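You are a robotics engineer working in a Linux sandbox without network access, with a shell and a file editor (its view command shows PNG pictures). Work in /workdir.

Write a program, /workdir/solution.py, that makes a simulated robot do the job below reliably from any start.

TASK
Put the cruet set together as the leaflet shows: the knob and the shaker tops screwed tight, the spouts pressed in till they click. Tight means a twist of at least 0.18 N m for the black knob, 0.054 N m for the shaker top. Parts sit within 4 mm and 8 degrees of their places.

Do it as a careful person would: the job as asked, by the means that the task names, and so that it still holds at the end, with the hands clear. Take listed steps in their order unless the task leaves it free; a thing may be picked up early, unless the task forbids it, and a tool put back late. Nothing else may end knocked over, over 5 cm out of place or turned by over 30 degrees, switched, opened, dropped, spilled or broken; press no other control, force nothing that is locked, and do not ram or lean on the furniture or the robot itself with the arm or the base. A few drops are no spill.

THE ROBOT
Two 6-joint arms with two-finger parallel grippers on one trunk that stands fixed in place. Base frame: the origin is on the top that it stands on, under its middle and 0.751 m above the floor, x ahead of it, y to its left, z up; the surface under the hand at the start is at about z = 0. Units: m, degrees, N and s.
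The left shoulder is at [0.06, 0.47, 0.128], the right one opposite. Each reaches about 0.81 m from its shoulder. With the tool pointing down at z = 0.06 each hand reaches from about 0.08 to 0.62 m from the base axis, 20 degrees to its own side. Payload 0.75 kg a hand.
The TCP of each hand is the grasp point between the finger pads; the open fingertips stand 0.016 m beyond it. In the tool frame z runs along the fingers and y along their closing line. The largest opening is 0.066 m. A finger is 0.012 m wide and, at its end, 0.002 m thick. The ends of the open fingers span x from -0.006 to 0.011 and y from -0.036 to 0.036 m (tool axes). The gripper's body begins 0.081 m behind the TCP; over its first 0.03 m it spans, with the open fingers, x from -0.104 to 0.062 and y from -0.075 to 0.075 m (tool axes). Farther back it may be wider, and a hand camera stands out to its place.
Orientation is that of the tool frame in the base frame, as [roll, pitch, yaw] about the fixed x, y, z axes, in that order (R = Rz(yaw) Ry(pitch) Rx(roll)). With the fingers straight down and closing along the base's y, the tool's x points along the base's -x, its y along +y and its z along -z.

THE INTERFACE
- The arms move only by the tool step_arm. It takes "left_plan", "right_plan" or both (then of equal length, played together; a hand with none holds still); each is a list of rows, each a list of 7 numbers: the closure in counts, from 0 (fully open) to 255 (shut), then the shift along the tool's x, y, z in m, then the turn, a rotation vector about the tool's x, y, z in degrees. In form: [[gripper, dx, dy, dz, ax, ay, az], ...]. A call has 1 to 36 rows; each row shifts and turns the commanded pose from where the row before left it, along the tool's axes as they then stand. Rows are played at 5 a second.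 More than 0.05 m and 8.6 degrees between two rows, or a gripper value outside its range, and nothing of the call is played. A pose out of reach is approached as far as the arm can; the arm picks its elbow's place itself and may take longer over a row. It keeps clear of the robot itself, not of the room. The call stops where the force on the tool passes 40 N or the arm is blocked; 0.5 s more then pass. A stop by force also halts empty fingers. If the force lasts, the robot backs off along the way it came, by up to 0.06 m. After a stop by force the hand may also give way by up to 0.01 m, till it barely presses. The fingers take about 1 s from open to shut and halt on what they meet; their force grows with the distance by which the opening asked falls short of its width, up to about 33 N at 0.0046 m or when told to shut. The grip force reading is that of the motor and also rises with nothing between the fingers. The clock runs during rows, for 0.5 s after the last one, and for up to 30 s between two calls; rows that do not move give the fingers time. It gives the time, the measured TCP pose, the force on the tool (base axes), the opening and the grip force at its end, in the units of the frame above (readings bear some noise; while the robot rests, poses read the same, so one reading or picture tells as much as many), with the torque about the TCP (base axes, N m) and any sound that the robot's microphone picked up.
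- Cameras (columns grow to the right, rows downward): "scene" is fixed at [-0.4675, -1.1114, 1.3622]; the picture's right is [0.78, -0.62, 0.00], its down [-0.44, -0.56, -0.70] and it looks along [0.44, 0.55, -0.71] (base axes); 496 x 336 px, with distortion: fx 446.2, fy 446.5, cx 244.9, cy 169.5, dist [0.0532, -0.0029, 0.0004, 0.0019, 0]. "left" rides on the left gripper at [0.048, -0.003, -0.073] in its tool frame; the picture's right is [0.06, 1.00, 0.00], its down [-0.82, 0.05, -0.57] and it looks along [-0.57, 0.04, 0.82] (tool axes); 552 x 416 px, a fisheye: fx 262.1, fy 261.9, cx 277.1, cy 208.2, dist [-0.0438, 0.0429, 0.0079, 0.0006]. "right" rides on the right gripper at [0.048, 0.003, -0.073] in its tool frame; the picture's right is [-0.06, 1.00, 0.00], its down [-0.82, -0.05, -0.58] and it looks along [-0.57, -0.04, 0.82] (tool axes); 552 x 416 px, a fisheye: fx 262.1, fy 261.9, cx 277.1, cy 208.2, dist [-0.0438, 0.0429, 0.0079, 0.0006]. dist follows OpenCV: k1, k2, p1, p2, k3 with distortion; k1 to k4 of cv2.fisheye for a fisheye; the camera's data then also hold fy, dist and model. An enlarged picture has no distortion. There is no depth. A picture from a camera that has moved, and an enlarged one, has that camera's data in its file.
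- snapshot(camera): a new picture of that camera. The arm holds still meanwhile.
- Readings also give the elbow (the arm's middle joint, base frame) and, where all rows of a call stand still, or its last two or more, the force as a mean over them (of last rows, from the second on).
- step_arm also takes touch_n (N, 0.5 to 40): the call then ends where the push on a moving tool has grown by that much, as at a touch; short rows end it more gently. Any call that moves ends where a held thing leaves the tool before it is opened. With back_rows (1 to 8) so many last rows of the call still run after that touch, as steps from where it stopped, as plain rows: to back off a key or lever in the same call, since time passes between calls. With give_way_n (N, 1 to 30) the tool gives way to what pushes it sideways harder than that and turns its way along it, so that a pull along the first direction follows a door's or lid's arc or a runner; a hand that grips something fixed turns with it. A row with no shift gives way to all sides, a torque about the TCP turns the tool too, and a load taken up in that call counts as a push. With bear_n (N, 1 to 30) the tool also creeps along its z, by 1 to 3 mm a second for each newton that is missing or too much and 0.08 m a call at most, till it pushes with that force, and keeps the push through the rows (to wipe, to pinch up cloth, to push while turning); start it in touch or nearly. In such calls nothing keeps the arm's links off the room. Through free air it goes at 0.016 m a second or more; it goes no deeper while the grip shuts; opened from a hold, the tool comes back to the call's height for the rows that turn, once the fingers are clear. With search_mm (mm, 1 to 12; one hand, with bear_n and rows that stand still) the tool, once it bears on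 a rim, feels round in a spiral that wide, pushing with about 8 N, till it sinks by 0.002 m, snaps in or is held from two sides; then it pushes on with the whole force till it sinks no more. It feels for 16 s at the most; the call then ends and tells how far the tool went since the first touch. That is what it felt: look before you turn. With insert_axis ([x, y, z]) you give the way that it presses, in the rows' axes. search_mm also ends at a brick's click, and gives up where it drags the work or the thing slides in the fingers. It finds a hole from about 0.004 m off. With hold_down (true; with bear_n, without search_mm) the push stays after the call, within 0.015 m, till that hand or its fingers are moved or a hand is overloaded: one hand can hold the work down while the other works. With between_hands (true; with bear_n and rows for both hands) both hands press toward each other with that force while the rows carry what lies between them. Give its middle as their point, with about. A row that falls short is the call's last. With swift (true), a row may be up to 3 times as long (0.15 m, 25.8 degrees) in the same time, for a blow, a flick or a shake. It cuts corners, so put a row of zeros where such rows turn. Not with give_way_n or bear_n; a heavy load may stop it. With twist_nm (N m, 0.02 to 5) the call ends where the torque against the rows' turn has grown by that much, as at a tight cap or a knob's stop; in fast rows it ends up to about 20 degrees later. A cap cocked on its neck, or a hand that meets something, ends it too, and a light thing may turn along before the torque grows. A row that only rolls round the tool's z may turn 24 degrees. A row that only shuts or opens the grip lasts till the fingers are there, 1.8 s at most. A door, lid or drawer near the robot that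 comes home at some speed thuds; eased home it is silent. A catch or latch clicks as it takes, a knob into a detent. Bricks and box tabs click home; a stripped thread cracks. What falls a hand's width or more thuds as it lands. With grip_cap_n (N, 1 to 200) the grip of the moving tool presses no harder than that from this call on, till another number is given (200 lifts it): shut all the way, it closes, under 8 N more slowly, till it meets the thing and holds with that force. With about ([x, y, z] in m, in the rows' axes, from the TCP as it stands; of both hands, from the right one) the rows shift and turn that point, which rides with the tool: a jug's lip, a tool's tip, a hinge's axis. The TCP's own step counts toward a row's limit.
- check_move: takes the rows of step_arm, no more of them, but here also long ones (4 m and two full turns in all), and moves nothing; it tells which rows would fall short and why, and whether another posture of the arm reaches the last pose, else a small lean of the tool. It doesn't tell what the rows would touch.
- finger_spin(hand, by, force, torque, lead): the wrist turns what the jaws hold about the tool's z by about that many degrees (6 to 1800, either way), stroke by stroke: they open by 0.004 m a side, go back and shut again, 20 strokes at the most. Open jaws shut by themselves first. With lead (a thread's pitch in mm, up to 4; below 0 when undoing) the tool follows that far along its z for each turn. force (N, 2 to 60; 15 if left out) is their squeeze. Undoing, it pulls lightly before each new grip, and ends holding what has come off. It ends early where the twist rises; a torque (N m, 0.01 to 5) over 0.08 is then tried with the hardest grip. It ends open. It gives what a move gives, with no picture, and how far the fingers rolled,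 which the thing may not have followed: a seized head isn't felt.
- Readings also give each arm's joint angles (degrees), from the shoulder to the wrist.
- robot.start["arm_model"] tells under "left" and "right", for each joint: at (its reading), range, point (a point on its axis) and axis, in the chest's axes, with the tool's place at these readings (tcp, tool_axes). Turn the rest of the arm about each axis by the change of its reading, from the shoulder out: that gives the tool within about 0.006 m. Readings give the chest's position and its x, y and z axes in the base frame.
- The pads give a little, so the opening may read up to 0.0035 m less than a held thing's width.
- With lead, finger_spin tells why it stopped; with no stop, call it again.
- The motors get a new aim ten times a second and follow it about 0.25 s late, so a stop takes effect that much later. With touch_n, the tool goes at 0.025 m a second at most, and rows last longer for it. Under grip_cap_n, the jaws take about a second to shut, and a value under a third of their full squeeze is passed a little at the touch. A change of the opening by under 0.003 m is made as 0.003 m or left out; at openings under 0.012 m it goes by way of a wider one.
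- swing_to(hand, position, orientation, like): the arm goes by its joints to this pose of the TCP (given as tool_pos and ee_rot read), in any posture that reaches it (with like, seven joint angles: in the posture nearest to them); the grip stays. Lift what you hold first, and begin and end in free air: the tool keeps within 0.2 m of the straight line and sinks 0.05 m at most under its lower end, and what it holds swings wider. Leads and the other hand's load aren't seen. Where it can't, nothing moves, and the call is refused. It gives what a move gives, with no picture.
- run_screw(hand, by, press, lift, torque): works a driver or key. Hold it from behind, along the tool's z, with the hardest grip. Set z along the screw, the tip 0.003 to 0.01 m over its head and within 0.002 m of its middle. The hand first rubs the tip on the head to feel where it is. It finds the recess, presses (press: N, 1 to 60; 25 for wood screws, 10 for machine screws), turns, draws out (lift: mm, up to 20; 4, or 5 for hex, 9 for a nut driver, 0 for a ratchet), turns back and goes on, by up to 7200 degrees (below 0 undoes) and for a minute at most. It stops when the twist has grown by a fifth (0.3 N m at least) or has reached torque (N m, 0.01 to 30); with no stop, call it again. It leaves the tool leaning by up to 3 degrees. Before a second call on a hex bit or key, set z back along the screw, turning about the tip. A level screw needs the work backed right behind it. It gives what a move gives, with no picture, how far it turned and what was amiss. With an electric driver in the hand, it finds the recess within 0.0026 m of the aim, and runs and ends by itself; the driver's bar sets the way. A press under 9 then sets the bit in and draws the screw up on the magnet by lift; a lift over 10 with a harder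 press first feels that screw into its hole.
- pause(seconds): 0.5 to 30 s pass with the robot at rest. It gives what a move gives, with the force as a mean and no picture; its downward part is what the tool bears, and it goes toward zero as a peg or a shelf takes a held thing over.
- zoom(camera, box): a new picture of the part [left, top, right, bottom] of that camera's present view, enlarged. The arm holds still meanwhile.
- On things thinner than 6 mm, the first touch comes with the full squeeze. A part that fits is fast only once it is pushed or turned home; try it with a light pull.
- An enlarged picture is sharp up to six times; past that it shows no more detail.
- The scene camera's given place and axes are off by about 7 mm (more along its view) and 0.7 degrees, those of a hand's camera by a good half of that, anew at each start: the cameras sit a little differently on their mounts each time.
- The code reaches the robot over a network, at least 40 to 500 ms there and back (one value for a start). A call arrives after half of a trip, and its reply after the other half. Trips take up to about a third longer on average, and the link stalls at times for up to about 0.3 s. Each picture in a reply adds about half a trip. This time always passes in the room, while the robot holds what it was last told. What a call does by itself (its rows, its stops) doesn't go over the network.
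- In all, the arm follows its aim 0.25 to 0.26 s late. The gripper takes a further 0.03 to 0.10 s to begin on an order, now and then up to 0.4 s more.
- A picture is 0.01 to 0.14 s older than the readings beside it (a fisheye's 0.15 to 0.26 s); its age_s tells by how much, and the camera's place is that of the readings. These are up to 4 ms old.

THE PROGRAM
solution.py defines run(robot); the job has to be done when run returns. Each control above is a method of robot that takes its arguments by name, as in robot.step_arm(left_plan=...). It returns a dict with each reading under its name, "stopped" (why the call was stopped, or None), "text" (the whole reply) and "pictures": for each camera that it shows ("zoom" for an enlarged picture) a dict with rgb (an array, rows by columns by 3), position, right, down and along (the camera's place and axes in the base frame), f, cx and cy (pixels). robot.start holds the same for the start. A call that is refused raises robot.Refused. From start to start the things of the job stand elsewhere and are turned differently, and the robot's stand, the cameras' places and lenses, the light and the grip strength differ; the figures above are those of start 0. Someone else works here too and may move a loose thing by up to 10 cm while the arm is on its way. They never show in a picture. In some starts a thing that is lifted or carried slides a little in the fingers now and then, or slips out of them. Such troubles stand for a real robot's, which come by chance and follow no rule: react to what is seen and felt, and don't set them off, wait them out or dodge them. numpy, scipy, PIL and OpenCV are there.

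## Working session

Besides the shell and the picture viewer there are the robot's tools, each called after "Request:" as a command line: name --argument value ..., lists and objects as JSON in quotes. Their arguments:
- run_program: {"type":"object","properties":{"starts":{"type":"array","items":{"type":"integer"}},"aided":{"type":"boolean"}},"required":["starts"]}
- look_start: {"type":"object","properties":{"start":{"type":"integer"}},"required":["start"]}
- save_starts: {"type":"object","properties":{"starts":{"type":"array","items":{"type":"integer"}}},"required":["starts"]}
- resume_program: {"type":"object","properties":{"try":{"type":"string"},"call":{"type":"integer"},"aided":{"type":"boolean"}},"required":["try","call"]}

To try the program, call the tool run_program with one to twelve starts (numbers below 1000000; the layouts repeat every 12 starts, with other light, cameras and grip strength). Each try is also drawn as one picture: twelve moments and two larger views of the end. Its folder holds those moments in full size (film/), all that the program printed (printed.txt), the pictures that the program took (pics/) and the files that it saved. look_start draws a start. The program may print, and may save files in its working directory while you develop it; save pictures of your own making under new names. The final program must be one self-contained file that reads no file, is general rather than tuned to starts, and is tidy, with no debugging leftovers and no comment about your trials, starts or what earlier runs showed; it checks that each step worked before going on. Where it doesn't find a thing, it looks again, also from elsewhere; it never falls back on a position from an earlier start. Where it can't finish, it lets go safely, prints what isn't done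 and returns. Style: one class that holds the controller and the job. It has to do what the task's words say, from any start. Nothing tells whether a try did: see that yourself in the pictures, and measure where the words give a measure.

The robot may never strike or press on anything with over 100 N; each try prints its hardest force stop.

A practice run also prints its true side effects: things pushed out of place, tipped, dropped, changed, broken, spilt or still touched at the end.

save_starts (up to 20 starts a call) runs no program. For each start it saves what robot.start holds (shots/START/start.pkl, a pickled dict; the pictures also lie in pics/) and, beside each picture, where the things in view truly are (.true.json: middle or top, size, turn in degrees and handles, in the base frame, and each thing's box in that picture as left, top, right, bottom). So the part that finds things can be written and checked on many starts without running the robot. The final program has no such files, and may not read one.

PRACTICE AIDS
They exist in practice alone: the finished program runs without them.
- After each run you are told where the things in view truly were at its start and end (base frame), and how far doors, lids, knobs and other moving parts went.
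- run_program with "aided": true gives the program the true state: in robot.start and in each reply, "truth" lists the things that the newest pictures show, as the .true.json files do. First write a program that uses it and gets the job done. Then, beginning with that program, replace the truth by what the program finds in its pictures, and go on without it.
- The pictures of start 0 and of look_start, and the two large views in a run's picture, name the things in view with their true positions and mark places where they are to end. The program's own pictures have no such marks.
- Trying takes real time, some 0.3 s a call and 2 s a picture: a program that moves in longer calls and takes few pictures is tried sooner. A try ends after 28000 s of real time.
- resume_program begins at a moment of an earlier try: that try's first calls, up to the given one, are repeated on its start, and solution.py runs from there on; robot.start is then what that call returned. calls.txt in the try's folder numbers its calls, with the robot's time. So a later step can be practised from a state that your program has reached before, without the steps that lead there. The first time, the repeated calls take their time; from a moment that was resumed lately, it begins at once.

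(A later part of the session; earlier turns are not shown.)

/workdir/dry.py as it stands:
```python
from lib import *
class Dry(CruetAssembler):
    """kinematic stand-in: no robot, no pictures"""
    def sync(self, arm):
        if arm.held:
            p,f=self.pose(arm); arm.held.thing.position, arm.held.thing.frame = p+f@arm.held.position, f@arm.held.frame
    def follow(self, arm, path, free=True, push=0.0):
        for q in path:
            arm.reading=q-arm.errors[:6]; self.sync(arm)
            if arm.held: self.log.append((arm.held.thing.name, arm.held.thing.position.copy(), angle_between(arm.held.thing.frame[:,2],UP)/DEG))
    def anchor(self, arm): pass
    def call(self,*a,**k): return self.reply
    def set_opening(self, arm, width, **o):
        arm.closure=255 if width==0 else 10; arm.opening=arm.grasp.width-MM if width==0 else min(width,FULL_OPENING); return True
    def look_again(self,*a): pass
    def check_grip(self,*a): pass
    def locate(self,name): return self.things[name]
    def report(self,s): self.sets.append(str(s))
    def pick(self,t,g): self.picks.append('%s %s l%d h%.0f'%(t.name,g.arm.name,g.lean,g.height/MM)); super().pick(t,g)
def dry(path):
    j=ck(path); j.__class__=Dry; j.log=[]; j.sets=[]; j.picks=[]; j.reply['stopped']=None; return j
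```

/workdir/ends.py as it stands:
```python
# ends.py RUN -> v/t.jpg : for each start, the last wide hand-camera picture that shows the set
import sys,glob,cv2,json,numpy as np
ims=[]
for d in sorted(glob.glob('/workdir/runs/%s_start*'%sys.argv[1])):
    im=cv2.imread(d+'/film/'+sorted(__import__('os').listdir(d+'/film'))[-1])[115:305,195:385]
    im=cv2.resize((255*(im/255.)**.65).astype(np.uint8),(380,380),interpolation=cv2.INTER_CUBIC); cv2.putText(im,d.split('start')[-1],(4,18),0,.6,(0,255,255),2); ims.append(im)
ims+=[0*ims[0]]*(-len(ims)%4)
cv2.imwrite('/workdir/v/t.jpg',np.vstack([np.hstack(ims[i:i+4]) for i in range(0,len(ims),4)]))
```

```bash
cd /workdir; cat src/b_motion.py
```

```text
class Setback(Exception):
    """A step went wrong in a way that calls for another look and another try."""


class CruetAssembler:
    """Controller for both arms, and the assembly job."""

    def __init__(self, robot):
        self.robot = robot
        self.reply = robot.start
        self.random = np.random.default_rng(0)
        self.things = {}
        self.fitted = []
        self.fixtures = SURROUNDS
        self.unseen = UNSEEN
        self.setbacks = 0
        self.arms = [Record(name=hand, nominal=NOMINAL[hand], mount=(CAMERA_PLACE[hand], turn(CAMERA_TURN[hand])),
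                            drift=np.zeros((6, 2)), doubt=np.tile(np.diag([(0.3 * DEG) ** 2, 0.1]), (6, 1, 1)),
                            closure=0, held=None, push=0.0, guard=GUARD_MARGIN) for hand in HANDS]
        for arm, other in zip(self.arms, self.arms[::-1]):
            arm.other = other
            self.set_errors(arm, np.zeros(len(ERROR_SIZES)))
            self.take_readings(arm)
            self.lose_anchor(arm)
        for arm in self.arms:
            arm.lens = self.make_view(arm, robot.start["pictures"][arm.name])

    # ------------------------------------------------------------------ readings

    def call(self, name, **arguments):
        try:
            reply = getattr(self.robot, name)(**arguments)
        except self.robot.Refused as refusal:
            raise Setback("%s was refused: %s" % (name, refusal)) from None
        if "left_tool_pos" in reply:
            self.reply = reply
            for arm in self.arms:
                self.take_readings(arm)
        return reply

    @staticmethod
    def reconcile(arm, angles, position, frame, weights):
        """Joint angles that agree best with rounded angles and a rounded TCP pose."""
        origin, attitude = forward(arm.nominal, angles)
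        weights = np.repeat(weights, 3)
        gap = np.r_[position - origin, turn_vector(frame @ attitude.T)]
        rows = np.vstack([jacobian(arm.nominal, angles, origin) * weights[:, None], np.eye(6)])
        return angles + np.linalg.lstsq(rows, np.r_[gap * weights, np.zeros(6)], rcond=None)[0]

    def take_readings(self, arm):
        hand, reply = arm.name, self.reply
        angles = np.delete(reply[hand + "_joint angles"], 2) * DEG * JOINT_SIGNS[hand]
        frame = Rotation.from_euler("xyz", reply[hand + "_ee_rot"], degrees=True).as_matrix()
        arm.reading = self.reconcile(arm, angles, reply[hand + "_tool_pos"], frame, [6.0, 0.6])
        arm.opening = reply[hand + "_gripper_width"]
        if arm.held:
            position, frame = self.pose(arm)
            arm.held.thing.position, arm.held.thing.frame = position + frame @ arm.held.position, frame @ arm.held.frame

    def hold(self, arm, thing):
        """Note that a hand has a thing, and how that sits in it now."""
        position, frame = self.pose(arm)
        arm.held = Record(thing=thing, position=(thing.position - position) @ frame, frame=frame.T @ thing.frame, engaged=False)

    @staticmethod
    def joints(arm):
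        return arm.reading + arm.errors[:6]

    def pose(self, arm):
        return forward(arm, self.joints(arm))

    def holder_of(self, thing):
        return next((arm for arm in self.arms if arm.held and arm.held.thing is thing), None)

    def whim(self):
        """A random bonus that makes a plan come out differently after a setback."""
        return self.random.normal(0, 0.15 * min(self.setbacks, 3))

    # ------------------------------------------------------------------ servoing

    @staticmethod
    def servo_lag(arm, q):
        """Sag of each joint under gravity and the tool's downward push, and half its friction band."""
        position, frame, axes, points = arm_frames(arm, q)
        masses = LINK_MASSES + ((arm.held.thing.shape.mass if arm.held else 0) - arm.push / 9.81,)
        centres = (points[2], points[3], points[3] + 0.1 * frame[:, 2], position)
        torque = sum(-9.81 * mass * np.cross(axes, centre - points)[:, 2] * (np.arange(6) < carriers)
                     for mass, centre, carriers in zip(masses, centres, (2, 3, 6, 6)))
        sag = torque / STIFFNESS
        return sag, FRICTION + LOAD_FRICTION * abs(sag)

    def command_for(self, arm, reading):
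        sag, band = self.servo_lag(arm, reading)
        return reading - sag - arm.drift[:, 0] + arm.direction * band * (1 + arm.drift[:, 1])

    def learn_lag(self, arm, travelled):
        """Kalman update of each joint's offset and friction from where it came to rest."""
        surprise = self.command_for(arm, arm.reading) - arm.command
        row = np.stack([np.ones(6), -arm.direction * self.servo_lag(arm, arm.reading)[1]], 1)
        arm.doubt[:, 0, 0] += (0.25 * DEG) ** 2 * min(1.0, 0.08 + travelled / (15 * DEG))
        spread = apply(arm.doubt, row)
        gain = spread / (dot(row, spread) + (0.13 * DEG) ** 2)[:, None]
        arm.drift += gain * np.clip(surprise, -DEG, DEG)[:, None]
        arm.drift[:, 1] = np.clip(arm.drift[:, 1], -0.7, 1.0)
        arm.doubt -= gain[:, :, None] * spread[:, None, :]

    def lose_anchor(self, arm):
        """The robot has changed the commanded pose by itself: estimate it."""
        arm.direction, arm.push = np.zeros(6), 0.0
        arm.command = self.command_for(arm, arm.reading)
        arm.anchored = False

    def anchor(self, arm):
        """Make the commanded pose known again; only in free air."""
        if arm.anchored:
            return
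        position, frame = forward(arm.nominal, arm.command)
        angles = Rotation.from_matrix(frame).as_euler("xyz", degrees=True)
        try:
            self.call("swing_to", hand=arm.name, position=position.tolist(), orientation=angles.tolist(),
                      like=list(self.reply[arm.name + "_joint angles"]))
        except Setback:
            return
        arm.anchored = True
        arm.drift[:, 0] = 0
        arm.doubt[:, 0, 0] = (0.3 * DEG) ** 2

    def rows_for(self, arm, path, push):
        """step_arm rows that take the true joints along a path, allowing for sag and friction."""
        rows, expected = [], arm.reading
        for q in [path[0]] * int(max(push - arm.push, (arm.push - push) / 2) / PUSH_RATE) + list(path):
            arm.push += np.clip(push - arm.push, -2 * PUSH_RATE, PUSH_RATE)
            move = q - arm.errors[:6] - expected
            moving = abs(move) > 0.05 * DEG
            arm.direction = np.where(moving, np.sign(move), arm.direction)
            expected = expected + move * moving
            command = self.command_for(arm, expected)
            for pieces in itertools.count(1):
                positions, frames = forward(arm.nominal, np.linspace(arm.command, command, pieces + 1))
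                back = np.swapaxes(frames[:-1], 1, 2)
                shifts, turns = apply(back, np.diff(positions, axis=0)), turn_vector(back @ frames[1:]) / DEG
                if norm(shifts).max() < 0.049 and norm(turns).max() < 8.5:
                    break
            rows += [[arm.closure] + row for row in np.hstack([shifts, turns]).tolist()]
            arm.command = command
        return rows

    def send(self, arm, rows, **options):
        """Play rows; tells whether all of them ran."""
        for first in range(0, len(rows), 36):
            reply = self.call("step_arm", **{arm.name + "_plan": rows[first:first + 36]}, **options)
            if reply["stopped"] or "out of reach" in reply["text"]:
                self.lose_anchor(arm)
                arm.other.anchored = False
                arm.guard += 3 * MM * ("robot's body" in reply["text"])
                return False
        return True

    @staticmethod
    def still_rows(arm, count):
        return [[arm.closure] + [0.0] * 6] * count

    def follow(self, arm, path, free=True, push=0.0):
        """Move along true joint angles, pushing down with so many newtons; in free air the servo model learns."""
        start = arm.reading
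        if not self.send(arm, self.rows_for(arm, path, push) + self.still_rows(arm, 1)):
            raise Setback("the %s arm was stopped: %s" % (arm.name, self.reply["stopped"]))
        if free:
            self.learn_lag(arm, abs(arm.reading - start)[:5].max())

    def straight_path(self, arm, position, frame, step, start=None):
        """Joint path along a straight line of the TCP."""
        origin, attitude = start or self.pose(arm)
        twist = turn_vector(frame @ attitude.T)
        count = int(max(norm(position - origin) / step, norm(twist) / (5 * DEG))) + 1
        share = np.arange(1, count + 1)[:, None] / count
        path, slack = inverse(arm, origin + share * (position - origin), turn(share * twist) @ attitude)
        if slack.min() < -6 * DEG or path[:, 2].min() < 14 * DEG:
            raise Setback("the %s arm cannot move straight there" % arm.name)
        return path

    def move_straight(self, arm, position, frame=None, step=0.012, free=True):
        path = self.straight_path(arm, position, self.pose(arm)[1] if frame is None else frame, step)
        if self.gap_to_other(arm, path) < 0.01:
            self.make_way(arm.other)
        self.follow(arm, path, free)

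    def set_opening(self, arm, width, **options):
        arm.closure = int(round(255 * np.clip(1 - width / FULL_OPENING, 0, 1)))
        return self.send(arm, self.still_rows(arm, 2), **options)

    # ------------------------------------------------------------------ obstacles and paths

    @staticmethod
    def solids_of(thing):
        return placed_solids(thing.shape.solids, thing.position, thing.frame)

    def scenery(self, without=()):
        """Solids of everything that stands in the room."""
        things = [self.solids_of(thing) for name, thing in self.things.items() if name not in without]
        return np.vstack([ROBOT_SOLIDS, self.fixtures] + things)

    def arm_solids(self, arm, q=None):
        position, frame, _, points = arm_frames(arm, self.joints(arm) if q is None else q)
        return np.vstack([placed_solids(HAND_SOLIDS, position, frame),
                          rod_between(points[1], points[2], 0.05), rod_between(points[2], points[3], 0.04)])

    def obstacles(self, arm):
        return np.vstack([self.scenery([arm.held.thing.name] if arm.held else ()), self.unseen, self.arm_solids(arm.other)])

    @staticmethod
    def load_balls(held):
        balls = held.thing.shape.balls.copy()
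        balls[:, :3] = held.position + balls[:, :3] @ held.frame.T
        return balls

    def moving_balls(self, arm):
        balls = hand_balls(arm.opening)
        return np.vstack([balls, self.load_balls(arm.held)]) if arm.held else balls

    @staticmethod
    def clearance(arm, q, balls, solids, limit=0.03):
        """Least distance from the hand's balls and the forearm to the solids, and from the arm to itself."""
        position, frame, _, points = arm_frames(arm, q)
        centres = position[..., None, :] + balls[:, :3] @ np.swapaxes(frame, -1, -2)
        gaps = np.full(centres.shape[:-1], float(limit))
        for group in (balls[:, 3] <= 0.016, balls[:, 3] > 0.016):
            if group.any():
                radii = balls[group, 3]
                gaps[..., group] = distance_to(solids, centres[..., group, :], limit + radii.max()) - radii
        elbow, wrist = points[..., 2:3, :], points[..., 3:4, :]
        forearm = wrist + np.linspace(0.15, 1, 6)[:, None] * (elbow - wrist)
        forearm_gap = distance_to(solids, forearm, limit + 0.035) - 0.035
        bulky = (balls[:, 2] > -0.13) & (balls[:, 3] > 0.012)
        offset, back = centres[..., bulky, :] - wrist, unit(elbow - wrist)
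        own_gap = norm(offset - np.maximum(dot(offset, back), 0)[..., None] * back) - balls[bulky, 3] - 0.02
        gaps = [gaps, forearm_gap, 3 * own_gap, dot(wrist - arm.shoulder, heading(q[..., :1])) - 0.05]
        if norm(position - arm.shoulder).min() < 0.33:
            position, frame = forward(arm.nominal, q - arm.errors[:6])
            own = balls[:len(BODY_BALLS) + 2 * len(FINGER_BALLS)]
            centres = position[..., None, :] + own[:, :3] @ np.swapaxes(frame, -1, -2)
            gaps.append(solid_distance(BASE_GUARD[arm.name], centres) - own[:, 3] - arm.guard)
        return np.minimum(np.concatenate(gaps, -1).min(-1), limit)

    @staticmethod
    def paced(arm, postures, steps):
        """Postures for rows along a dense path: no longer than the steps there, and easing in and out."""
        positions, frames = forward(arm, postures)
        turned = norm(turn_vector(np.swapaxes(frames[:-1], 1, 2) @ frames[1:]))
        effort = np.maximum.reduce([norm(np.diff(positions, axis=0)), turned * 0.25,
                                    abs(np.diff(postures, axis=0)).max(1) * 0.2])
        way = np.r_[0, np.cumsum(effort / steps + 1e-9)]
        speeds = np.r_[0.5, np.ones(int(way[-1])), 0.6, 0.25]
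        marks = np.cumsum(speeds) / speeds.sum() * way[-1]
        return np.stack([np.interp(marks, way, column) for column in postures.T], 1)

    def joint_path(self, arm, corners, step):
        """Evenly spaced postures along straight joint moves."""
        legs = [np.linspace(a, b, 30, endpoint=False) for a, b in zip(corners, corners[1:])]
        return self.paced(arm, np.vstack(legs + [corners[-1]]), step)

    @staticmethod
    def shifted(arm, q, shift):
        """A posture with the hand shifted: straight if the arm can, else raised by the shoulder."""
        position, frame = forward(arm, q)
        moved, slack = inverse(arm, position + shift, frame)
        if slack > 0 and abs(moved - q).max() < 70 * DEG:
            return moved
        reach = max(norm((position - arm.shoulder)[:2]), 0.25)
        return np.maximum(q - np.eye(6)[1] * norm(shift) / reach, JOINT_LOW)

    def level_routes(self, arm, start, goal, plain):
        """Corners of ways between two postures on which the hand only turns about the vertical: plain ones, or random detours."""
        (origin, attitude), (position, frame) = forward(arm, start), forward(arm, goal)
        change = frame @ attitude.T
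        yaw, share = np.arctan2(change[1, 0] - change[0, 1], change[0, 0] + change[1, 1]), np.linspace(0, 1, 16)
        tilts = turn(share[:, None] * turn_vector(turn_about(2, -yaw) @ change))
        detours = np.zeros((1, 3)) if plain else self.random.normal(0, (0.04, 0.04, 0.6), (10, 3))
        ways_round = (yaw, yaw - np.sign(yaw) * 2 * np.pi)
        for up, way, (x, y, delay) in itertools.product((0, 0.02, 0.04, 0.07, 0.11), ways_round, detours):
            points = origin + share[:, None] * (position - origin) + np.sin(np.pi * share)[:, None] * [x, y, 0]
            points[:, 2] = points[:, 2].max() + up
            corners, slack = inverse(arm, points, turn_about(2, share ** np.exp(delay) * way) @ tilts @ attitude)
            corners = [start, *corners, goal]
            if slack.min() > -3 * DEG and abs(np.diff(corners, axis=0)).max() < 70 * DEG:
                yield corners

    def route_choices(self, arm, start, goal, manner):
        """Corners of ways between two postures: plain ones over the top, random ones, or ones that creep out and in.

        A wide load is kept level.
        """
        if arm.held and not arm.held.thing.shape.turned:
            yield from self.level_routes(arm, start, goal, manner == "plain")
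            return
        if manner == "creeping":
            first, last = self.way_out(arm, start), self.way_out(arm, goal)[::-1]
            yield from (first[:-1] + corners + last[1:] for corners in self.route_choices(arm, first[-1], last[0], "plain"))
            return
        if manner == "plain":
            for up, down in sorted(itertools.product((0, 0.05, 0.11, 0.19), repeat=2), key=sum):
                yield [start, self.shifted(arm, start, up * UP), self.shifted(arm, goal, down * UP), goal]
        backs = -forward(arm, np.array([start, goal]))[1][:, :, 2]
        for _ in range(100):
            ways = unit(UP + backs * self.random.uniform(0, 1.5, (2, 1)) + self.random.normal(0, 0.35, (2, 3)))
            out, down = ways * self.random.uniform(0.02, 0.15, (2, 1))
            middle = start + self.random.uniform(0.2, 0.8, 6) * (goal - start) + self.random.normal(0, 12 * DEG, 6)
            middle = np.clip(self.shifted(arm, middle, self.random.uniform(0.05, 0.25) * UP), JOINT_LOW, JOINT_HIGH)
            yield [start, self.shifted(arm, start, out), middle, self.shifted(arm, goal, down), goal]

    def way_out(self, arm, q):
        """Postures that lead from a narrow place into the open, each by the short step that gains the most room."""
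        way, balls, solids = [q], self.moving_balls(arm), self.obstacles(arm)
        while len(way) < 16 and self.clearance(arm, way[-1], balls, solids) < 0.027:
            position, frame = forward(arm, way[-1])
            steps, turns = 0.012 * unit(self.random.normal(UP / 2, 1, (150, 3))), self.random.normal(0, DEG, (150, 3))
            options = np.clip(inverse(arm, position + steps, turn(turns) @ frame)[0], JOINT_LOW, JOINT_HIGH)
            gaps = self.clearance(arm, np.array([(way[-1] + options) / 2, options]), balls, solids)
            gain = gaps.sum(0) + 0.6 * forward(arm, options)[0][:, 2] - (abs(options - way[-1]).max(1) > 15 * DEG)
            way.append(options[gain.argmax()])
        return way

    def find_route(self, arm, goal, margin, manner="plain"):
        """The first way to a posture that keeps the margin, else the roomiest; its room is 1 at the margin and 0 at the least."""
        start, balls, solids = self.joints(arm), self.moving_balls(arm), self.obstacles(arm)
        ends = self.clearance(arm, np.array([start, goal]), balls, solids, margin) - 1.5 * MM
        tips, best = forward(arm, np.array([start, goal]))[0], Record(room=-np.inf, corners=[start, goal])
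        for corners in self.route_choices(arm, start, goal, manner):
            path = self.joint_path(arm, corners, 0.01)
            away = np.maximum(norm(forward(arm, path)[0][:, None] - tips), 0.1 * norm(path[:, None] - [start, goal]))
            least = np.minimum((ends + 0.04 * away).min(1), 0.006)
            wanted = np.minimum((ends + 0.15 * away).min(1), margin - 1e-6)
            room = ((self.clearance(arm, path, balls, solids, margin) - least) / (wanted - least + 1e-5)).min()
            if room > best.room:
                best = Record(room=room, corners=corners)
            if room >= 1:
                break
        return best

    def drive(self, arm, corners, step):
        """Follow a way through free air, more slowly where it is narrow."""
        path = np.vstack([corners[0], self.joint_path(arm, corners, 0.005)])
        gaps = self.clearance(arm, path, self.moving_balls(arm), self.obstacles(arm))
        steps = np.clip(1.3 * ndimage.minimum_filter1d(gaps, 7), 0.007, step)
        self.anchor(arm)
        self.follow(arm, self.paced(arm, path, ndimage.uniform_filter1d(steps, 5)[1:]))

    @staticmethod
    def rest_posture(arm):
        side = SIDE[arm.name]
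        return inverse(arm, np.array([0.3, 0.42 * side, 0.3]), tool_frame(-0.7 * side, 0.15))[0]

    def gap_to_other(self, arm, path):
        return self.clearance(arm, path, self.moving_balls(arm), self.arm_solids(arm.other)).min()

    def make_way(self, arm):
        """Send an idle arm to its rest if it has a free way there; tells whether it went."""
        if arm.held or self.at_rest(arm):
            return False
        route = self.find_route(arm, self.rest_posture(arm), 0.025)
        if route.room > 0:
            self.drive(arm, route.corners, 0.033)
        return route.room > 0

    def try_travel(self, arm, goal, margin=0.025, step=0.033):
        """Go to a posture round all that is known, moving the other arm away if need be; tells whether there was a way."""
        for manner in ("plain", "random", "random", "creeping", "creeping"):
            try:
                route = self.find_route(arm, goal, margin, manner)
                gap = self.gap_to_other(arm, self.joint_path(arm, route.corners, 0.02))
                if (gap < 0.025 or route.room < 0.7) and self.make_way(arm.other):
                    route, gap = self.find_route(arm, goal, margin, manner), 0
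                if route.room > 0 and (gap > -0.01 or arm.other.held):
                    self.drive(arm, route.corners, step)
                    return True
            except Setback:
                if self.reply["stopped"]:
                    raise
        return False

    def travel(self, arm, goal, margin=0.025, step=0.033):
        if not self.try_travel(arm, goal, margin, step):
            raise Setback("no free way for the %s arm" % arm.name)

    def at_rest(self, arm):
        return norm(self.joints(arm) - self.rest_posture(arm)) < 5 * DEG

    def rest(self, arm, margin=0.025):
        if not self.at_rest(arm):
            self.travel(arm, self.rest_posture(arm), margin)

    def withdraw(self, arm):
        """Lift a hand out of the things on the table."""
        lift = 0.19 - self.pose(arm)[0][2]
        if lift > 0.02:
            self.travel(arm, self.shifted(arm, self.joints(arm), lift * UP), step=0.02)

    # ------------------------------------------------------------------ pictures

    @staticmethod
    def picture_frame(picture):
        left, _, right = np.linalg.svd(np.array([picture["right"], picture["down"], picture["along"]]).T)
        return left @ right

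    def make_view(self, arm, picture):
        place, attitude = arm.mount
        frame = self.picture_frame(picture) @ attitude.T
        reading = self.reconcile(arm, arm.reading, picture["position"] - frame @ place, frame, [8.0, 3.0])
        view = Record(arm=arm, rgb=picture["rgb"], size=picture["rgb"].shape[1::-1], reading=reading, slack=scatter(1.5),
                      focal=np.array([picture["f"], picture.get("fy", picture["f"])]),
                      middle=np.array([picture["cx"], picture["cy"]]),
                      dist=np.r_[picture["dist"][::-1], 1] if picture.get("model") == "fisheye" else None,
                      postures=[(each, each.reading, each.opening) for each in self.arms])
        view.centre, view.frame = self.camera_pose(arm, view.reading)
        return view

    def snapshot(self, arm):
        return self.make_view(arm, self.call("snapshot", camera=arm.name)["pictures"][arm.name])

    def preview(self, arm, q):
        """The camera's view from a posture, without a picture."""
        view = Record(**vars(arm.lens))
        view.postures = [(arm, q - arm.errors[:6], arm.opening), (arm.other, arm.other.reading, arm.other.opening)]
        view.centre, view.frame = self.camera_pose(arm, q - arm.errors[:6])
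        return view

    def zoom(self, arm, centre, radius):
        """An enlarged picture of a ball in the room, or the whole picture if that does not fit."""
        lens = self.preview(arm, self.joints(arm))
        rim = project(lens, centre + radius * heading(np.arange(8) * np.pi / 4) @ frame_along(centre - lens.centre).T)
        half = max(np.ptp(rim, axis=0).max() / 2, 46)
        if half > 150:
            return self.snapshot(arm)
        middle = np.clip((rim.min(0) + rim.max(0)) / 2, half, np.array(lens.size) - half)
        reply = self.call("zoom", camera=arm.name, box=np.r_[middle - half, middle + half].tolist())
        return self.make_view(arm, reply["pictures"]["zoom"])

    def go_and_see(self, arm, points, worth, solids, nearest=0.13):
        """Bring a camera to where it shows the points, from the direction of most worth."""
        count, target = 2500, points.mean(0)
        rise = np.arcsin(self.random.uniform(0.1, 1, (count, 1)))
        sights = heading(self.random.uniform(0, 2 * np.pi, count)) * np.cos(rise) + UP * np.sin(rise)
        distances = nearest + self.random.exponential(0.05, count)
        aims = frame_along(np.array([-0.25, 0, 1]) + self.random.normal(0, 0.14, (count, 3)))
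        frames = frame_along(-sights) @ turn_about(2, self.random.uniform(0, 2 * np.pi, count)) @ np.swapaxes(aims, 1, 2)
        q, slack = inverse(arm, target + sights * distances[:, None] - frames @ (arm.mount[0] + arm.errors[6:9]), frames)
        merit = worth(sights) - 5 * distances - 0.12 * norm(q - self.joints(arm))
        order = [k for k in np.argsort(-merit) if slack[k] > 2 * DEG]
        balls, obstacles = self.moving_balls(arm), self.obstacles(arm)
        batches = (q[order[first:first + 60]] for first in range(0, len(order), 60))
        goals = (goal for batch in batches for goal in batch[self.clearance(arm, batch, balls, obstacles) > 0.02]
                 if self.unblocked(self.preview(arm, goal), points, solids).mean() > 0.8)
        for manner, goal in zip(["plain"] * 12 + ["random", "random", "creeping"] + ["plain"] * 12, goals):
            if self.find_route(arm, goal, 0.02, manner).room > 0.5 * (manner == "plain") and self.try_travel(arm, goal, 0.02):
                return True
        return False
```

```bash
cd /workdir; sed -n 95,347p src/a_x_shapes.py; cat lib.py; cat xf.py | head -80; cat mk.sh
```

```text
def flat_shape(name, tint, edges, solids, spacing, mass, skin, post=None):
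    """A part with straight edges, and perhaps a turned post on its z axis."""
    limbs = np.zeros((0, 4))
    if post:
        rings, limbs, _ = turned_surface(post, 2.5)
        edges = edges + [rings]
    skin = np.array([(x * MM, y * MM, z * MM, 0, 0, 1, (3 * spacing * MM) ** 2, 0) for x, y, z in skin])
    return finish_shape(Record(name=name, tints=(tint,), edges=np.vstack(edges), limbs=limbs, skin=skin,
                               turned=False, solids=solids, spacing=spacing * MM, mass=mass))


def bottle_shape(name, tint):
    profile = [(0, 0), (20, 0), (22, 2), (22, 73), (21.3, 76.5), (12.2, 93.2), (12.2, 107), (11.2, 108), (8.4, 108), (8.4, 100)]
    solids = [(0, 75, 22), (75, 93, 22, 12.2), (93, 108, 12.2)]
    return turned_shape(name, [(tint, 0, 35), (tint, 58, 108)], profile, solids, 3.5, 0.1)


def caster_shape(name, tint):
    profile = [(0, 0), (16, 0), (18, 2), (18, 56), (17.3, 57.6), (15.5, 58.3), (13.4, 58.3), (13.4, 68), (0, 68)]
    return turned_shape(name, [(tint, 0, 36), (tint, 54, 68)], profile, [(0, 58, 18), (58, 68, 13.4)], 3.0, 0.06)


def tube_shape(name, tint, radius, height, spacing):
    return turned_shape(name, tint, [(4.6, 3), (4.6, 0), (radius, 0), (radius, height), (4.6, height), (4.6, height - 3)],
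                        [(0, height, radius)], spacing, 0.02)


# The stand and the rack have their origin under the rod, x toward the back and y to the left.
RACK_PLATE = 0.032
RACK_HOLES = {"oil": (22, 70, 22.8), "vinegar": (22, -70, 22.8), "salt": (-50, 78, 18.8), "pepper": (-50, 26, 18.8),
              "sugar": (-50, -26, 18.8), "pot": (-50, -78, 18.8)}
SHAPES = {shape.name: shape for shape in (
    flat_shape("stand", "wood",
               [box_edges((-87, -120, 0), (63, 120, 20), 6), box_edges((-80, -113, 14), (56, 113, 20), 6, True)],
               [box((-87, -120, 0), (63, 120, 14)), box((-87, -120, 14), (-80, 120, 20)), box((56, -120, 14), (63, 120, 20)),
                box((-87, -120, 14), (63, -113, 20)), box((-87, 113, 14), (63, 120, 20)), cone(14, 182, 4)], 6, 0.35,
               itertools.product(range(-66, 50, 18), range(-99, 100, 18), [14]),
               post=[(4, 14), (4, 167), (3.8, 168), (3.8, 180.5), (2.7, 182), (0, 182)]),
    flat_shape("rack", "steel",
               [box_edges((-79, -112, 28), (55, 112, 32), 5, standing=False)]
               + [hole_edges(radius, 28, 32, 4, (x, y)) for x, y, radius in RACK_HOLES.values()],
               [box((-79, -112, 28), (55, 112, 32)), cone(32, 52, 12)]
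               + [cone(0, 28, 4, at=(x, y)) for x in (-73, 49) for y in (-106, 106)], 5, 0.2,
               itertools.product((-74, -20, -8), range(-100, 101, 20), [32]),
               post=[(20, 32), (12, 32), (12, 52), (4.7, 52), (4.7, 48)]),
    flat_shape("plain board", "board", [box_edges((-134, -134, 0), (134, 134, 10), 9)],
               [box((-134, -134, 0), (134, 134, 10))], 9, 0, itertools.product(range(-121, 122, 27), range(-121, 122, 27), [10])),
    flat_shape("holder board", "board",
               [box_edges((-135, -114, 0), (135, 114, 10), 9), box_edges((-114, -100, 10), (-76, 100, 28), 9)],
               [box((-135, -114, 0), (135, 114, 10)), box((-114, -100, 10), (-104, 100, 28)), box((-86, -100, 10), (-76, 100, 28)),
                box((-114, -100, 10), (-76, -9, 28)), box((-114, 9, 10), (-76, 61, 28)), box((-114, 79, 10), (-76, 100, 28)),
                box((-102, -77, 28), (-99, -63, 54)), box((-91, -77, 28), (-88, -63, 54)),
                box((-99, -77, 28), (-91, -74, 54)), box((-99, -66, 28), (-91, -63, 54))],
               9, 0, itertools.product(range(-121, 122, 27), range(-100, 101, 25), [10])),
    tube_shape("stem", "wood", 11, 95, 3.0),
    tube_shape("collar", "white", 16, 10, 2.2),
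    turned_shape("knob", "black", [(4, 4), (4, 0), (12, 0), (12, 10.3), (17, 14.3), (17, 29), (15.5, 32.5), (12, 34), (0, 34)],
                 [(0, 12, 12), (12, 30, 17), (30, 34, 17, 13)], 2.5, 0.03),
    bottle_shape("oil", "green"),
    bottle_shape("vinegar", "red"),
    turned_shape("spout", [("cork", 0, 11.9), ("metal", 12, 48)],
                 [(0, 0), (6.6, 0), (8.1, 3), (8.1, 12), (12.5, 12), (12.5, 22.5), (12, 23), (4.5, 23), (2.7, 48), (0, 48)],
                 [(0, 12, 8.1), (12, 23, 12.5), (23, 48, 4.5, 2.7)], 2.0, 0.015),
    caster_shape("salt", "white"),
    caster_shape("pepper", "dusky"),
    caster_shape("sugar", "teal"),
    turned_shape("top", [("metal", 12, 19)],
                 [(0, 12), (14, 12), (14, 0), (17, 0), (17, 12.6), (15.9, 14.8), (13.9, 15.7), (8.5, 17.8), (0, 18.4)],
                 [(0, 14, 17), (14, 18, 16, 8)], 2.2, 0.015),
    turned_shape("pot", "yellow", [(0, 0), (17, 0), (18, 1), (18, 46), (15, 46), (15, 36)], [(0, 46, 18)], 2.8, 0.04),
    turned_shape("liner", "blue", [(0, 0), (13, 0), (14, 1), (14, 54), (11, 54), (11, 44)], [(0, 54, 14)], 2.8, 0.02),
    turned_shape("lid", "yellow",
                 [(4.2, 4), (4.2, 0), (9.1, 0), (10.1, 1.8), (10.1, 7), (16, 7), (16, 14.2), (15.4, 15.4), (14.1, 16),
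                  (4.2, 16), (4.2, 12)],
                 [(0, 7, 10.1), (7, 16, 16)], 2.2, 0.01),
    turned_shape("dipper", [("scarlet", 26, 44)],
                 [(0, 0), (1, 0), (3.3, 4.7), (3.3, 12), (2.5, 17), (2.5, 26), (7.5, 26), (7.5, 40.8), (6.5, 43),
                  (4.3, 44), (0, 44)],
                 [(0, 5, 1, 3.3), (5, 26, 3.2), (26, 41, 7.5), (41, 44, 7.5, 5)], 1.8, 0.005),
)}


def outline(shape, eyes):
    """Edge samples of a shape as seen from eyes in its own frame: points, tangents, weights."""
    edges, eyes = shape.edges, eyes[:, None]
    sight = eyes - edges[:, :3]
    front, other = dot(sight, edges[:, 6:9]) > 0, dot(sight, edges[:, 9:12]) > 0
    weights = np.where(front & other, edges[:, 12], (front != other) * (1 - edges[:, 13]))
    points = [np.broadcast_to(edges[:, :3], sight.shape)]
    tangents, weights = [np.broadcast_to(edges[:, 3:6], sight.shape)], [weights]
    radius, height, outward, upward = shape.limbs.T
    cos = (radius - upward / outward * (eyes[..., 2] - height)) / (norm(eyes[..., :2]) + 1e-9)
    for sign in (-1, 1):
        radial = heading(np.arctan2(eyes[..., 1], eyes[..., 0]) + sign * np.arccos(np.clip(cos, -1, 1)))
        points.append(radial * radius[:, None] + height[:, None] * UP)
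        tangents.append(outward[:, None] * UP - upward[:, None] * radial)
        weights.append((abs(cos) < 1) * np.sqrt(1 - dot(unit(eyes - points[-1]), tangents[-1]) ** 2))
    points, tangents, weights = (np.concatenate(part, 1) for part in (points, tangents, weights))
    shown = np.nonzero(weights)
    weights[shown] *= ~hidden_by(shape.solids[shape.solids[:, 15] > 0], eyes[shown[0], 0], points[shown])
    return points, tangents, weights


def ball_grid(radius, step):
    marks = np.arange(-int(radius / step), int(radius / step) + 1) * step
    points = np.stack(np.meshgrid(marks, marks, marks, indexing="ij"), -1).reshape(-1, 3)
    return points[norm(points) <= radius]


def attitudes(tilts, step):
    """Frames whose z has one of the given tilts from upright, all round in even steps (degrees)."""
    axes = []
    for tilt in np.array(tilts) * DEG:
        count = max(int(360 * np.sin(tilt) / step + 0.5), 1)
        axes += list(heading(np.arange(count) * 2 * np.pi / count) * np.sin(tilt) + np.cos(tilt) * UP)
    return frame_along(np.array(axes))


TINT_BAND = 6 * MM
# Log brightness, log red/green and log blue/green against the scene's light parts: means, then spreads.
TINTS = {name: np.float32(row).reshape(2, 3) for name, row in {
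    "white": (0.25, -0.07, 0.08, 0.22, 0.06, 0.08), "black": (-1.1, 0.04, 0.0, 0.3, 0.07, 0.1),
    "steel": (-0.07, 0.02, 0.02, 0.25, 0.06, 0.07), "metal": (-0.3, 0.02, 0.01, 0.42, 0.08, 0.1),
    "cork": (-0.35, 0.14, -0.28, 0.3, 0.06, 0.1), "wood": (-0.69, 0.29, -0.26, 0.18, 0.06, 0.1),
    "green": (-0.5, -0.14, -0.65, 0.35, 0.08, 0.22), "red": (-0.9, 0.7, 0.0, 0.35, 0.2, 0.12),
    "scarlet": (-0.6, 0.92, -0.2, 0.3, 0.2, 0.12), "teal": (-0.3, -0.53, 0.02, 0.35, 0.18, 0.1),
    "yellow": (-0.25, 0.12, -0.88, 0.4, 0.08, 0.22), "blue": (-0.67, -0.2, 0.69, 0.35, 0.16, 0.22),
    "dusky": (-1.0, 0.07, -0.07, 0.3, 0.075, 0.13),
    "board": (-0.12, 0.07, -0.17, 0.28, 0.05, 0.09), "table": (-1.28, 0.33, -0.18, 0.27, 0.13, 0.13)}.items()}
BOARDS = ("plain board", "holder board")
LARGE_THINGS = ("stand", "rack")
SMALL_THINGS = ("stem", "collar", "knob", "oil", "vinegar", "spout 1", "spout 2", "salt", "pepper", "sugar",
                "top 1", "top 2", "top 3", "pot", "liner", "lid", "dipper")
LEAFLET_LEAN, LEAFLET_WIDTH = 30 * DEG, 420


def shape_of(name):
    return SHAPES[name.rstrip(" 123")]


LOOSE_ATTITUDES = attitudes((0, 20, 68, 90, 112, 160, 180), 16)
GRID_STEP = 0.005
FOOTPRINT = np.stack(np.meshgrid(range(-16, 17), range(-16, 17), [0], indexing="ij"), -1)[:, :, 0] * GRID_STEP
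GRID_LEVELS = np.array([0.012, 0.021, 0.032, 0.042, 0.056])
SURE, DOUBTFUL = 0.45, 0.12
TOLD_BY_OUTLINE = {"stand": 0.58, "rack": 0.62, "set": 0.58, "stem": 0.72}
SOCKET_FLOOR = 0.028


def middle_of(thing):
    return thing.position + thing.frame @ thing.shape.middle


def belief(shifts, turns, axes=np.eye(3)):
    """Information matrix of a pose that is known to so many mm and degrees along the given axes."""
    both = np.kron(np.eye(2), axes)
    return both @ np.diag(np.r_[np.ones(3) * shifts * MM, np.ones(3) * turns * DEG] ** -2) @ both.T


def scatter(size):
    """Covariance of a place that is known to so many mm."""
    return np.eye(3) * (size * MM) ** 2


def slack_of(view):
    """How far a picture's camera may be from where it is believed to be."""
    return np.sqrt(np.linalg.eigvalsh(view.slack)[-1])


LOOSE = belief(15, 25)
LEVEL = belief((30, 30, 2), (0.12, 0.12, 17))

# Where the pads may take each shape: from height, to height, radius (mm). A spout can be pressed in only by its nozzle.
NOZZLE_FOOT = 0.024
BOTTLE_BANDS, CASTER_BANDS = [(35, 73, 22), (94, 107, 12.2)], [(25, 56, 18)]
GRIP_BANDS = {"stand": [(150, 180, 4)], "rack": [(33, 52, 12)], "stem": [(35, 95, 11)], "collar": [(0, 10, 16)],
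              "knob": [(14, 29, 17)], "oil": BOTTLE_BANDS, "vinegar": BOTTLE_BANDS,
              "spout": [(25, 44, 3.9), (12, 23, 12.5), (2, 12, 8.1)],
              "salt": CASTER_BANDS, "pepper": CASTER_BANDS, "sugar": CASTER_BANDS, "top": [(0, 13, 17)],
              "pot": [(15, 46, 18)], "liner": [(20, 54, 14)], "lid": [(7, 15, 16)], "dipper": [(26, 42, 7.5)]}

# The leaflet's steps: the part, what carries it, its place on that and how deep it goes in (mm).
STEPS = {name: Record(name=name, carrier=carrier, place=np.array(place) * MM, depth=depth * MM)
         for name, carrier, place, depth in (
    ("rack", "stand", (0, 0, 14), 140), ("stem", "stand", (0, 0, 66), 116), ("collar", "stand", (0, 0, 161), 21),
    ("knob", "stand", (0, 0, 171), 11), ("oil", "rack", (22, 70, 0), 32), ("vinegar", "rack", (22, -70, 0), 32),
    ("spout 1", "oil", (0, 0, 96), 12), ("spout 2", "vinegar", (0, 0, 96), 12), ("salt", "rack", (-50, 78, 0), 32),
    ("pepper", "rack", (-50, 26, 0), 32), ("sugar", "rack", (-50, -26, 0), 32), ("top 1", "salt", (0, 0, 58), 10),
    ("top 2", "pepper", (0, 0, 58), 10), ("top 3", "sugar", (0, 0, 58), 10), ("pot", "rack", (-50, -78, 0), 32),
    ("liner", "pot", (0, 0, 5), 41), ("lid", "liner", (0, 0, 47), 7), ("dipper", "lid", (0, 0, -10), 26))}
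HOVER = 0.007
PICK_PLAY, RELEASE_PLAY = 0.006, 0.004
# Room for taking a thing, from ample to tight: the fingers' play round it, and what they keep from other things.
AMPLE, NARROW, TIGHT = (PICK_PLAY, 1.5 * MM), (0.004, 0.3 * MM), (0.0025, -MM)


def grasp_options(shape):
    """Ways to hold a shape across its axis: the tool's lean, its pose for yaw 0, the width, and the length of pad in touch."""
    options = []
    for low, high, radius in GRIP_BANDS[shape.name]:
        line = np.arange(low + 0.5, high)
        heights = np.arange(high + 2, low, -max(2.5, (high - low) / 5))
        for lean, height, depth in itertools.product(range(-165, 181, 15), heights, (11, 5)):
            frame = tool_frame(0.0, lean * DEG)
            position = (height * UP - frame @ [PAD_CENTRE / MM * (lean % 180 != 0), 0, depth]) * MM
            x, _, z = ((line[:, None] * UP - position / MM) @ frame).T
            touch = ((z < 16) & (z > -4) & (abs(x - 3.5) < 5 + 0.25 * (16 - z))).sum()
            balls = hand_balls((2 * radius + 2) * MM)
            gap = distance_to(shape.solids, position + balls[:, :3] @ frame.T, 0.05) - balls[:, 3]
            inside = (shape.hull - position) @ frame
            if touch >= 6 and gap.min() > -0.5 * MM and gap[2 * len(FINGER_BALLS):].min() > 0.006:
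                options.append(Record(lean=lean, position=position, frame=frame, width=2 * radius * MM, touch=touch * MM,
                                      play=PICK_PLAY, height=height * MM, retreat=min(FINGERTIP - inside[:, 2].min(), 0.045) + 0.008))
    return options


def spun(grasp, yaw):
    """A grasp turned round the thing's axis."""
    spin = turn_about(2, yaw)
    return Record(**{**vars(grasp), "position": spin @ grasp.position, "frame": spin @ grasp.frame})


def swept_balls(grasp, play):
    """Balls, in the thing's frame, of a hand that shuts on it or opens and backs away."""
    balls = np.vstack([hand_balls(grasp.width)] + [hand_balls(grasp.width + 2 * play) - [0, 0, back, 0] for back in (0, 0.015, 0.04)])
    balls[:, :3] = grasp.position + balls[:, :3] @ grasp.frame.T
    return balls


# A thread: how high the part sits before it takes, its turn from there to the seat, how much further it is turned because
# its carrier turns along, the push and the twist (with a margin for the wrist's friction) for tightening, the turn between
# readings of the twist, over how many of them it is averaged, the tool's leans, and the length of pad that may touch.
THREADS = {"knob": Record(start=0.007, full_turn=2160 * DEG, extra_turn=-np.inf, push=12, twist=0.32, step=16 * DEG, readings=1,
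                          leans=(-30, -15, 0, 15, 30), touch=(8.5 * MM, 16 * MM)),
           "top": Record(start=0.0065, full_turn=720 * DEG, extra_turn=290 * DEG, push=19, twist=0.08, step=30 * DEG, readings=3,
                         leans=(-30, -15, 15, 30), touch=(7.5 * MM, 9.5 * MM))}
CLOCKWISE = -np.arange(72) * 5 * DEG
# Radius of each circle with which a caught part is rubbed in, and how much deeper the hand aims meanwhile.
RUBS = np.array([(1.0, 4.5), (1.6, 4.5), (2.2, 4.5), (2.8, 4.5), (3.4, 5.5), (1.8, 8), (4.0, 5.5), (2.6, 8)]) * MM
# Radii of the circles with which a part is settled on its thread.
SETTLING = np.array([1.0, 1.8, 2.6, 3.4, 1.0]) * MM
LIGHT_PUSH = 3
STANDOFF = 0.03
GRIP_FORCE, HARD_GRIP = 22, 200
# Where the stand is put for the work: both hands reach all of it there.
WORK_PLACE = np.array([0.265, 0.005, 0.0])
ATTEMPTS = 8
# Heights over its seat up to which a part counts as home, a spout as snapped in though no click was heard,
# and a part that has to be screwed or pressed home as started.
SEATED, SNAPPED = 0.003, 0.0013
STARTED = {"knob": 0.0095, "top": 0.0095, "spout": 0.0095, "liner": 0.039, "lid": 0.0045, "dipper": 0.02}
# offline loader: builds the solution's namespace from src/
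import os,glob
os.environ['OPENBLAS_NUM_THREADS']='1'
for _f in sorted(glob.glob('/workdir/src/*.py')): pass
exec(compile(''.join(open(f).read() for f in sorted(glob.glob('/workdir/src/[a-y]*.py'))),'/workdir/v/built.py','exec'))
open('/workdir/v/built.py','w').write(''.join(open(f).read() for f in sorted(glob.glob('/workdir/src/[a-y]*.py'))))
import pickle,sys,time,json
np.set_printoptions(precision=2,suppress=True,linewidth=190); cv2.setNumThreads(1)
def fake(start):
    return CruetAssembler(Record(start=pickle.load(open(f'/workdir/shots/{start}/start.pkl','rb'))))
def hcat(ims):
    h=max(i.shape[0] for i in ims); return np.hstack([np.pad(i,((0,h-i.shape[0]),(0,2),(0,0))) for i in ims])
def vcat(ims):
    w=max(i.shape[1] for i in ims); return np.vstack([np.pad(i,((0,2),(0,w-i.shape[1]),(0,0))) for i in ims])
def grid(ims,n): return vcat([hcat(ims[i:i+n]) for i in range(0,len(ims),n)])
def bright(rgb): return (255*(rgb[:,:,::-1]/255.)**.7).astype(np.uint8).copy()
def ck(path):
    j=CruetAssembler.__new__(CruetAssembler); j.__dict__.update(pickle.load(open(path,'rb')))
    j.__dict__.setdefault("views", [])
    for v in j.views: v.slack=scatter(.3)
    for a in j.arms: a.lens.slack=scatter(1.5); a.__dict__.setdefault('push', 0.0); a.__dict__.setdefault('guard', GUARD_MARGIN); a.held and a.held.__dict__.setdefault('engaged',False)
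    j.__dict__.setdefault('fitted', []); j.__dict__.setdefault('setbacks', 0); j.__dict__.setdefault('unseen', UNSEEN[:0]); j.fixtures=np.vstack(j.fixtures) if len(j.fixtures) else SURROUNDS; j.__dict__.setdefault('views', [])
    for t in j.things.values(): t.shape=SHAPES[t.shape.name]
    return j
def survey_ck(s): return ck(f'/workdir/sv/{s}.pkl')
NAMES={'cruet stand':'stand','holed rack':'rack','wooden stem':'stem','white collar':'collar','oil bottle':'oil','vinegar bottle':'vinegar','salt caster':'salt','pepper caster':'pepper','sugar caster':'sugar','mustard pot':'pot','blue liner':'liner','mustard lid':'lid','mustard dipper':'dipper','black knob':'knob','pouring spout':'spout','shaker top':'top'}
def draw(j,view,fit,size=220,solids=None,zoom=1.35,rad=None):
    sh=fit.shape; c=fit.position+fit.frame@sh.middle; ax=frame_along(c-view.centre); rad=rad or sh.reach*zoom
    m=np.linspace(-rad,rad,size); P=c+m[None,:,None]*ax[:,0]*-1+m[:,None,None]*ax[:,1]*-1
    im=bright(j.sample(view.rgb,project(view,P)))
    p,t,w=(a[0] for a in outline(sh,((view.centre-fit.position)@fit.frame)[None])); p=fit.position+p[w>0]@fit.frame.T
    ok=j.unblocked(view,p,ROBOT_SOLIDS if solids is None else solids)
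    l=(p-view.centre)@ax; uv=-l[:,:2]/l[:,2:]*norm(c-view.centre)/rad*(size-1)/2+(size-1)/2
    for q,o in zip(uv,ok): cv2.circle(im,tuple(np.round(q*16).astype(int).tolist()),12,(255,0,255) if o else (128,64,0),-1,cv2.LINE_AA,4)
    return im
def label(im,t): cv2.putText(im,t,(2,11),0,.38,(0,255,255),1); return im
def load_views(j, d, lo=1, hi=10**6):
    """views of a run (from views.pkl, or rebuilt from the wide pictures' json)"""
    arms={a.name:a for a in j.arms}; out=[]
    if os.path.exists(d+'/views.pkl'):
        f=open(d+'/views.pkl','rb'); files={}
        for p in glob.glob(d+'/pics/*.json'):
            if 'true' not in p: c=json.load(open(p)); files[tuple(np.round(c['position'],4)),round(c['cx'],1)]=p[:-4]+'png'
        while True:
            try: r=pickle.load(f)
            except EOFError: break
            if lo<=r['call']<=hi:
                v=Record(**r); v.arm=arms[r['arm']]; v.postures=[(arms[n],q,o) for n,q,o in r['postures']]
                v.rgb=cv2.imread(files[r['key']])[:,:,::-1].copy(); v.centre,v.frame=j.camera_pose(v.arm,v.reading); out.append(v)
        return out
    for p in sorted(glob.glob(d+'/pics/*.json'),key=lambda p:int(os.path.basename(p).split('_')[0])):
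        n,cam=os.path.basename(p)[:-5].split('_')[:2]
        if cam in arms and lo<=int(n)<=hi:
            pic=json.load(open(p)); pic['rgb']=cv2.imread(p[:-4]+'png')[:,:,::-1].copy(); a=arms[cam]
            fr=j.picture_frame(pic)@a.mount[1].T; a.reading=inverse(a.nominal,pic['position']-fr@a.mount[0],fr)[0]; a.opening=.066; a.other.reading=j.rest_posture(a.other)
            v=j.make_view(a,pic); v.call=int(n); out.append(v)
    return out
run = harness(Dev.assemble)
#!/bin/bash
# mk.sh [experiment.py] [checkpoint]
cd /workdir; cat src/[a-y]*.py dev.py $1 > solution.py
if [ -n "$2" ]; then realpath $2 > resume.txt; else rm -f resume.txt; fi
python3 -m py_compile solution.py
```

```bash
cd /workdir; python3 ends.py 061; ls runs | tail -14; ls runs/061_start116 | head; cat runs/061_start116/printed.txt; ls runs/061_start116/pics | wc -l; cat dry2.py | head -60; cat t_map3.py
```

```text
060_start94
060_start95
061_start112
061_start113
061_start114
061_start115
061_start116
061_start117
061_start118
061_start119
061_start120
061_start121
061_start122
061_start123
calls.txt
film
film.png
pics
printed.txt
solution.py
The knob is tight at 0.37 N m.
Setback: there is no way to grip the spout 1
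Setback: the spout 1 is nowhere to be seen
Setback: there is no way to grip the spout 1
Setback: there is no way to grip the spout 1
Setback: there is no way to grip the spout 1
Setback: there is no way to grip the spout 1
Setback: there is no way to grip the spout 1
Setback: the spout 1 is nowhere to be seen
Giving up (too many setbacks). Not in place: spout 1, spout 2, salt, pepper, sugar, top 1, top 2, top 3, pot, liner, lid, dipper.
1310
from dry import *
import traceback
class Dry2(Dry):
    def locate_set(self): pass
    def sight_in(self, arm, seat):
        part=arm.held.thing; mouth = seat.position + seat.depth * seat.frame[:, 2]
        points = np.vstack([mouth + 0.012 * heading(np.arange(6) * np.pi / 3) + height * UP for height in (-0.004, 0.022)])
        v=[self.preview(arm,self.joints(arm))]
        if not self.go_and_see(arm.other, points, self.from_a_new_side(v, mouth, 0.3), self.scenery([part.name, seat.carrier.name]), 0.2): raise Setback('no view')
    def see_in_seat(self, part): return self.misfit(part.name, part) if part.shape.name not in THREADS or self.misfit(part.name, part)>.0095 else 0.0
    def press_in(self, part, seat): self.lower(self.holder_of(part), seat, 0, .01); return True
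    def screw_tight(self, part, *a):
        part.frame=np.eye(3); grasp=self.plan_strokes(part); arm=grasp.arm; self.rest(arm.other); self.reach_for(part,grasp,grasp.retreat,None)
        self.grip(part,grasp,1); s=self.begin_stroke(arm); self.swing(s,grasp.stroke*self.random.uniform(.2,1)); self.end_stroke(s)
    def swing(self, stroke, angle, push=0., wobble=0.): super().swing(stroke, angle); return 0
    def report(self,s): self.sets.append('%s: %s @%s'%(self.to_do()[:1],s,'>'.join(f.name for f in traceback.extract_tb(s.__traceback__)[-3:]))); self.on_report(s)
    def on_report(self,s): pass
def dry2(path,xy=None,yaw=0):
    j=dry(path); j.__class__=Dry2
    if xy is not None:
        s=j.things['stand']; o=s.position.copy(); R=turn_about(2,yaw*DEG)@s.frame.T
        for n in ['stand']+j.fitted: j.shift_thing(j.things[n],np.r_[xy,o[2]]-o,R,o)
        for a in j.arms: a.reading=j.rest_posture(a)-a.errors[:6]
    return j
from lib import *
import re,collections
M=pickle.load(open('runs/034_start0/map.pkl','rb'))
D=collections.defaultdict(list)
for q,lean,h,F,m,t in M:
    s=re.findall(r'short by ([\d.]+) m',t); D[(lean,round(np.arcsin(F[2,1])/DEG/15)*15)].append('%d:%s'%(h/MM,'ok' if 'every' in t else ('M' if 'meet' in t else 'J')+str(int(float(s[-1])*1000))))
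for k in sorted(D): print(k,' '.join(sorted(D[k])))
```

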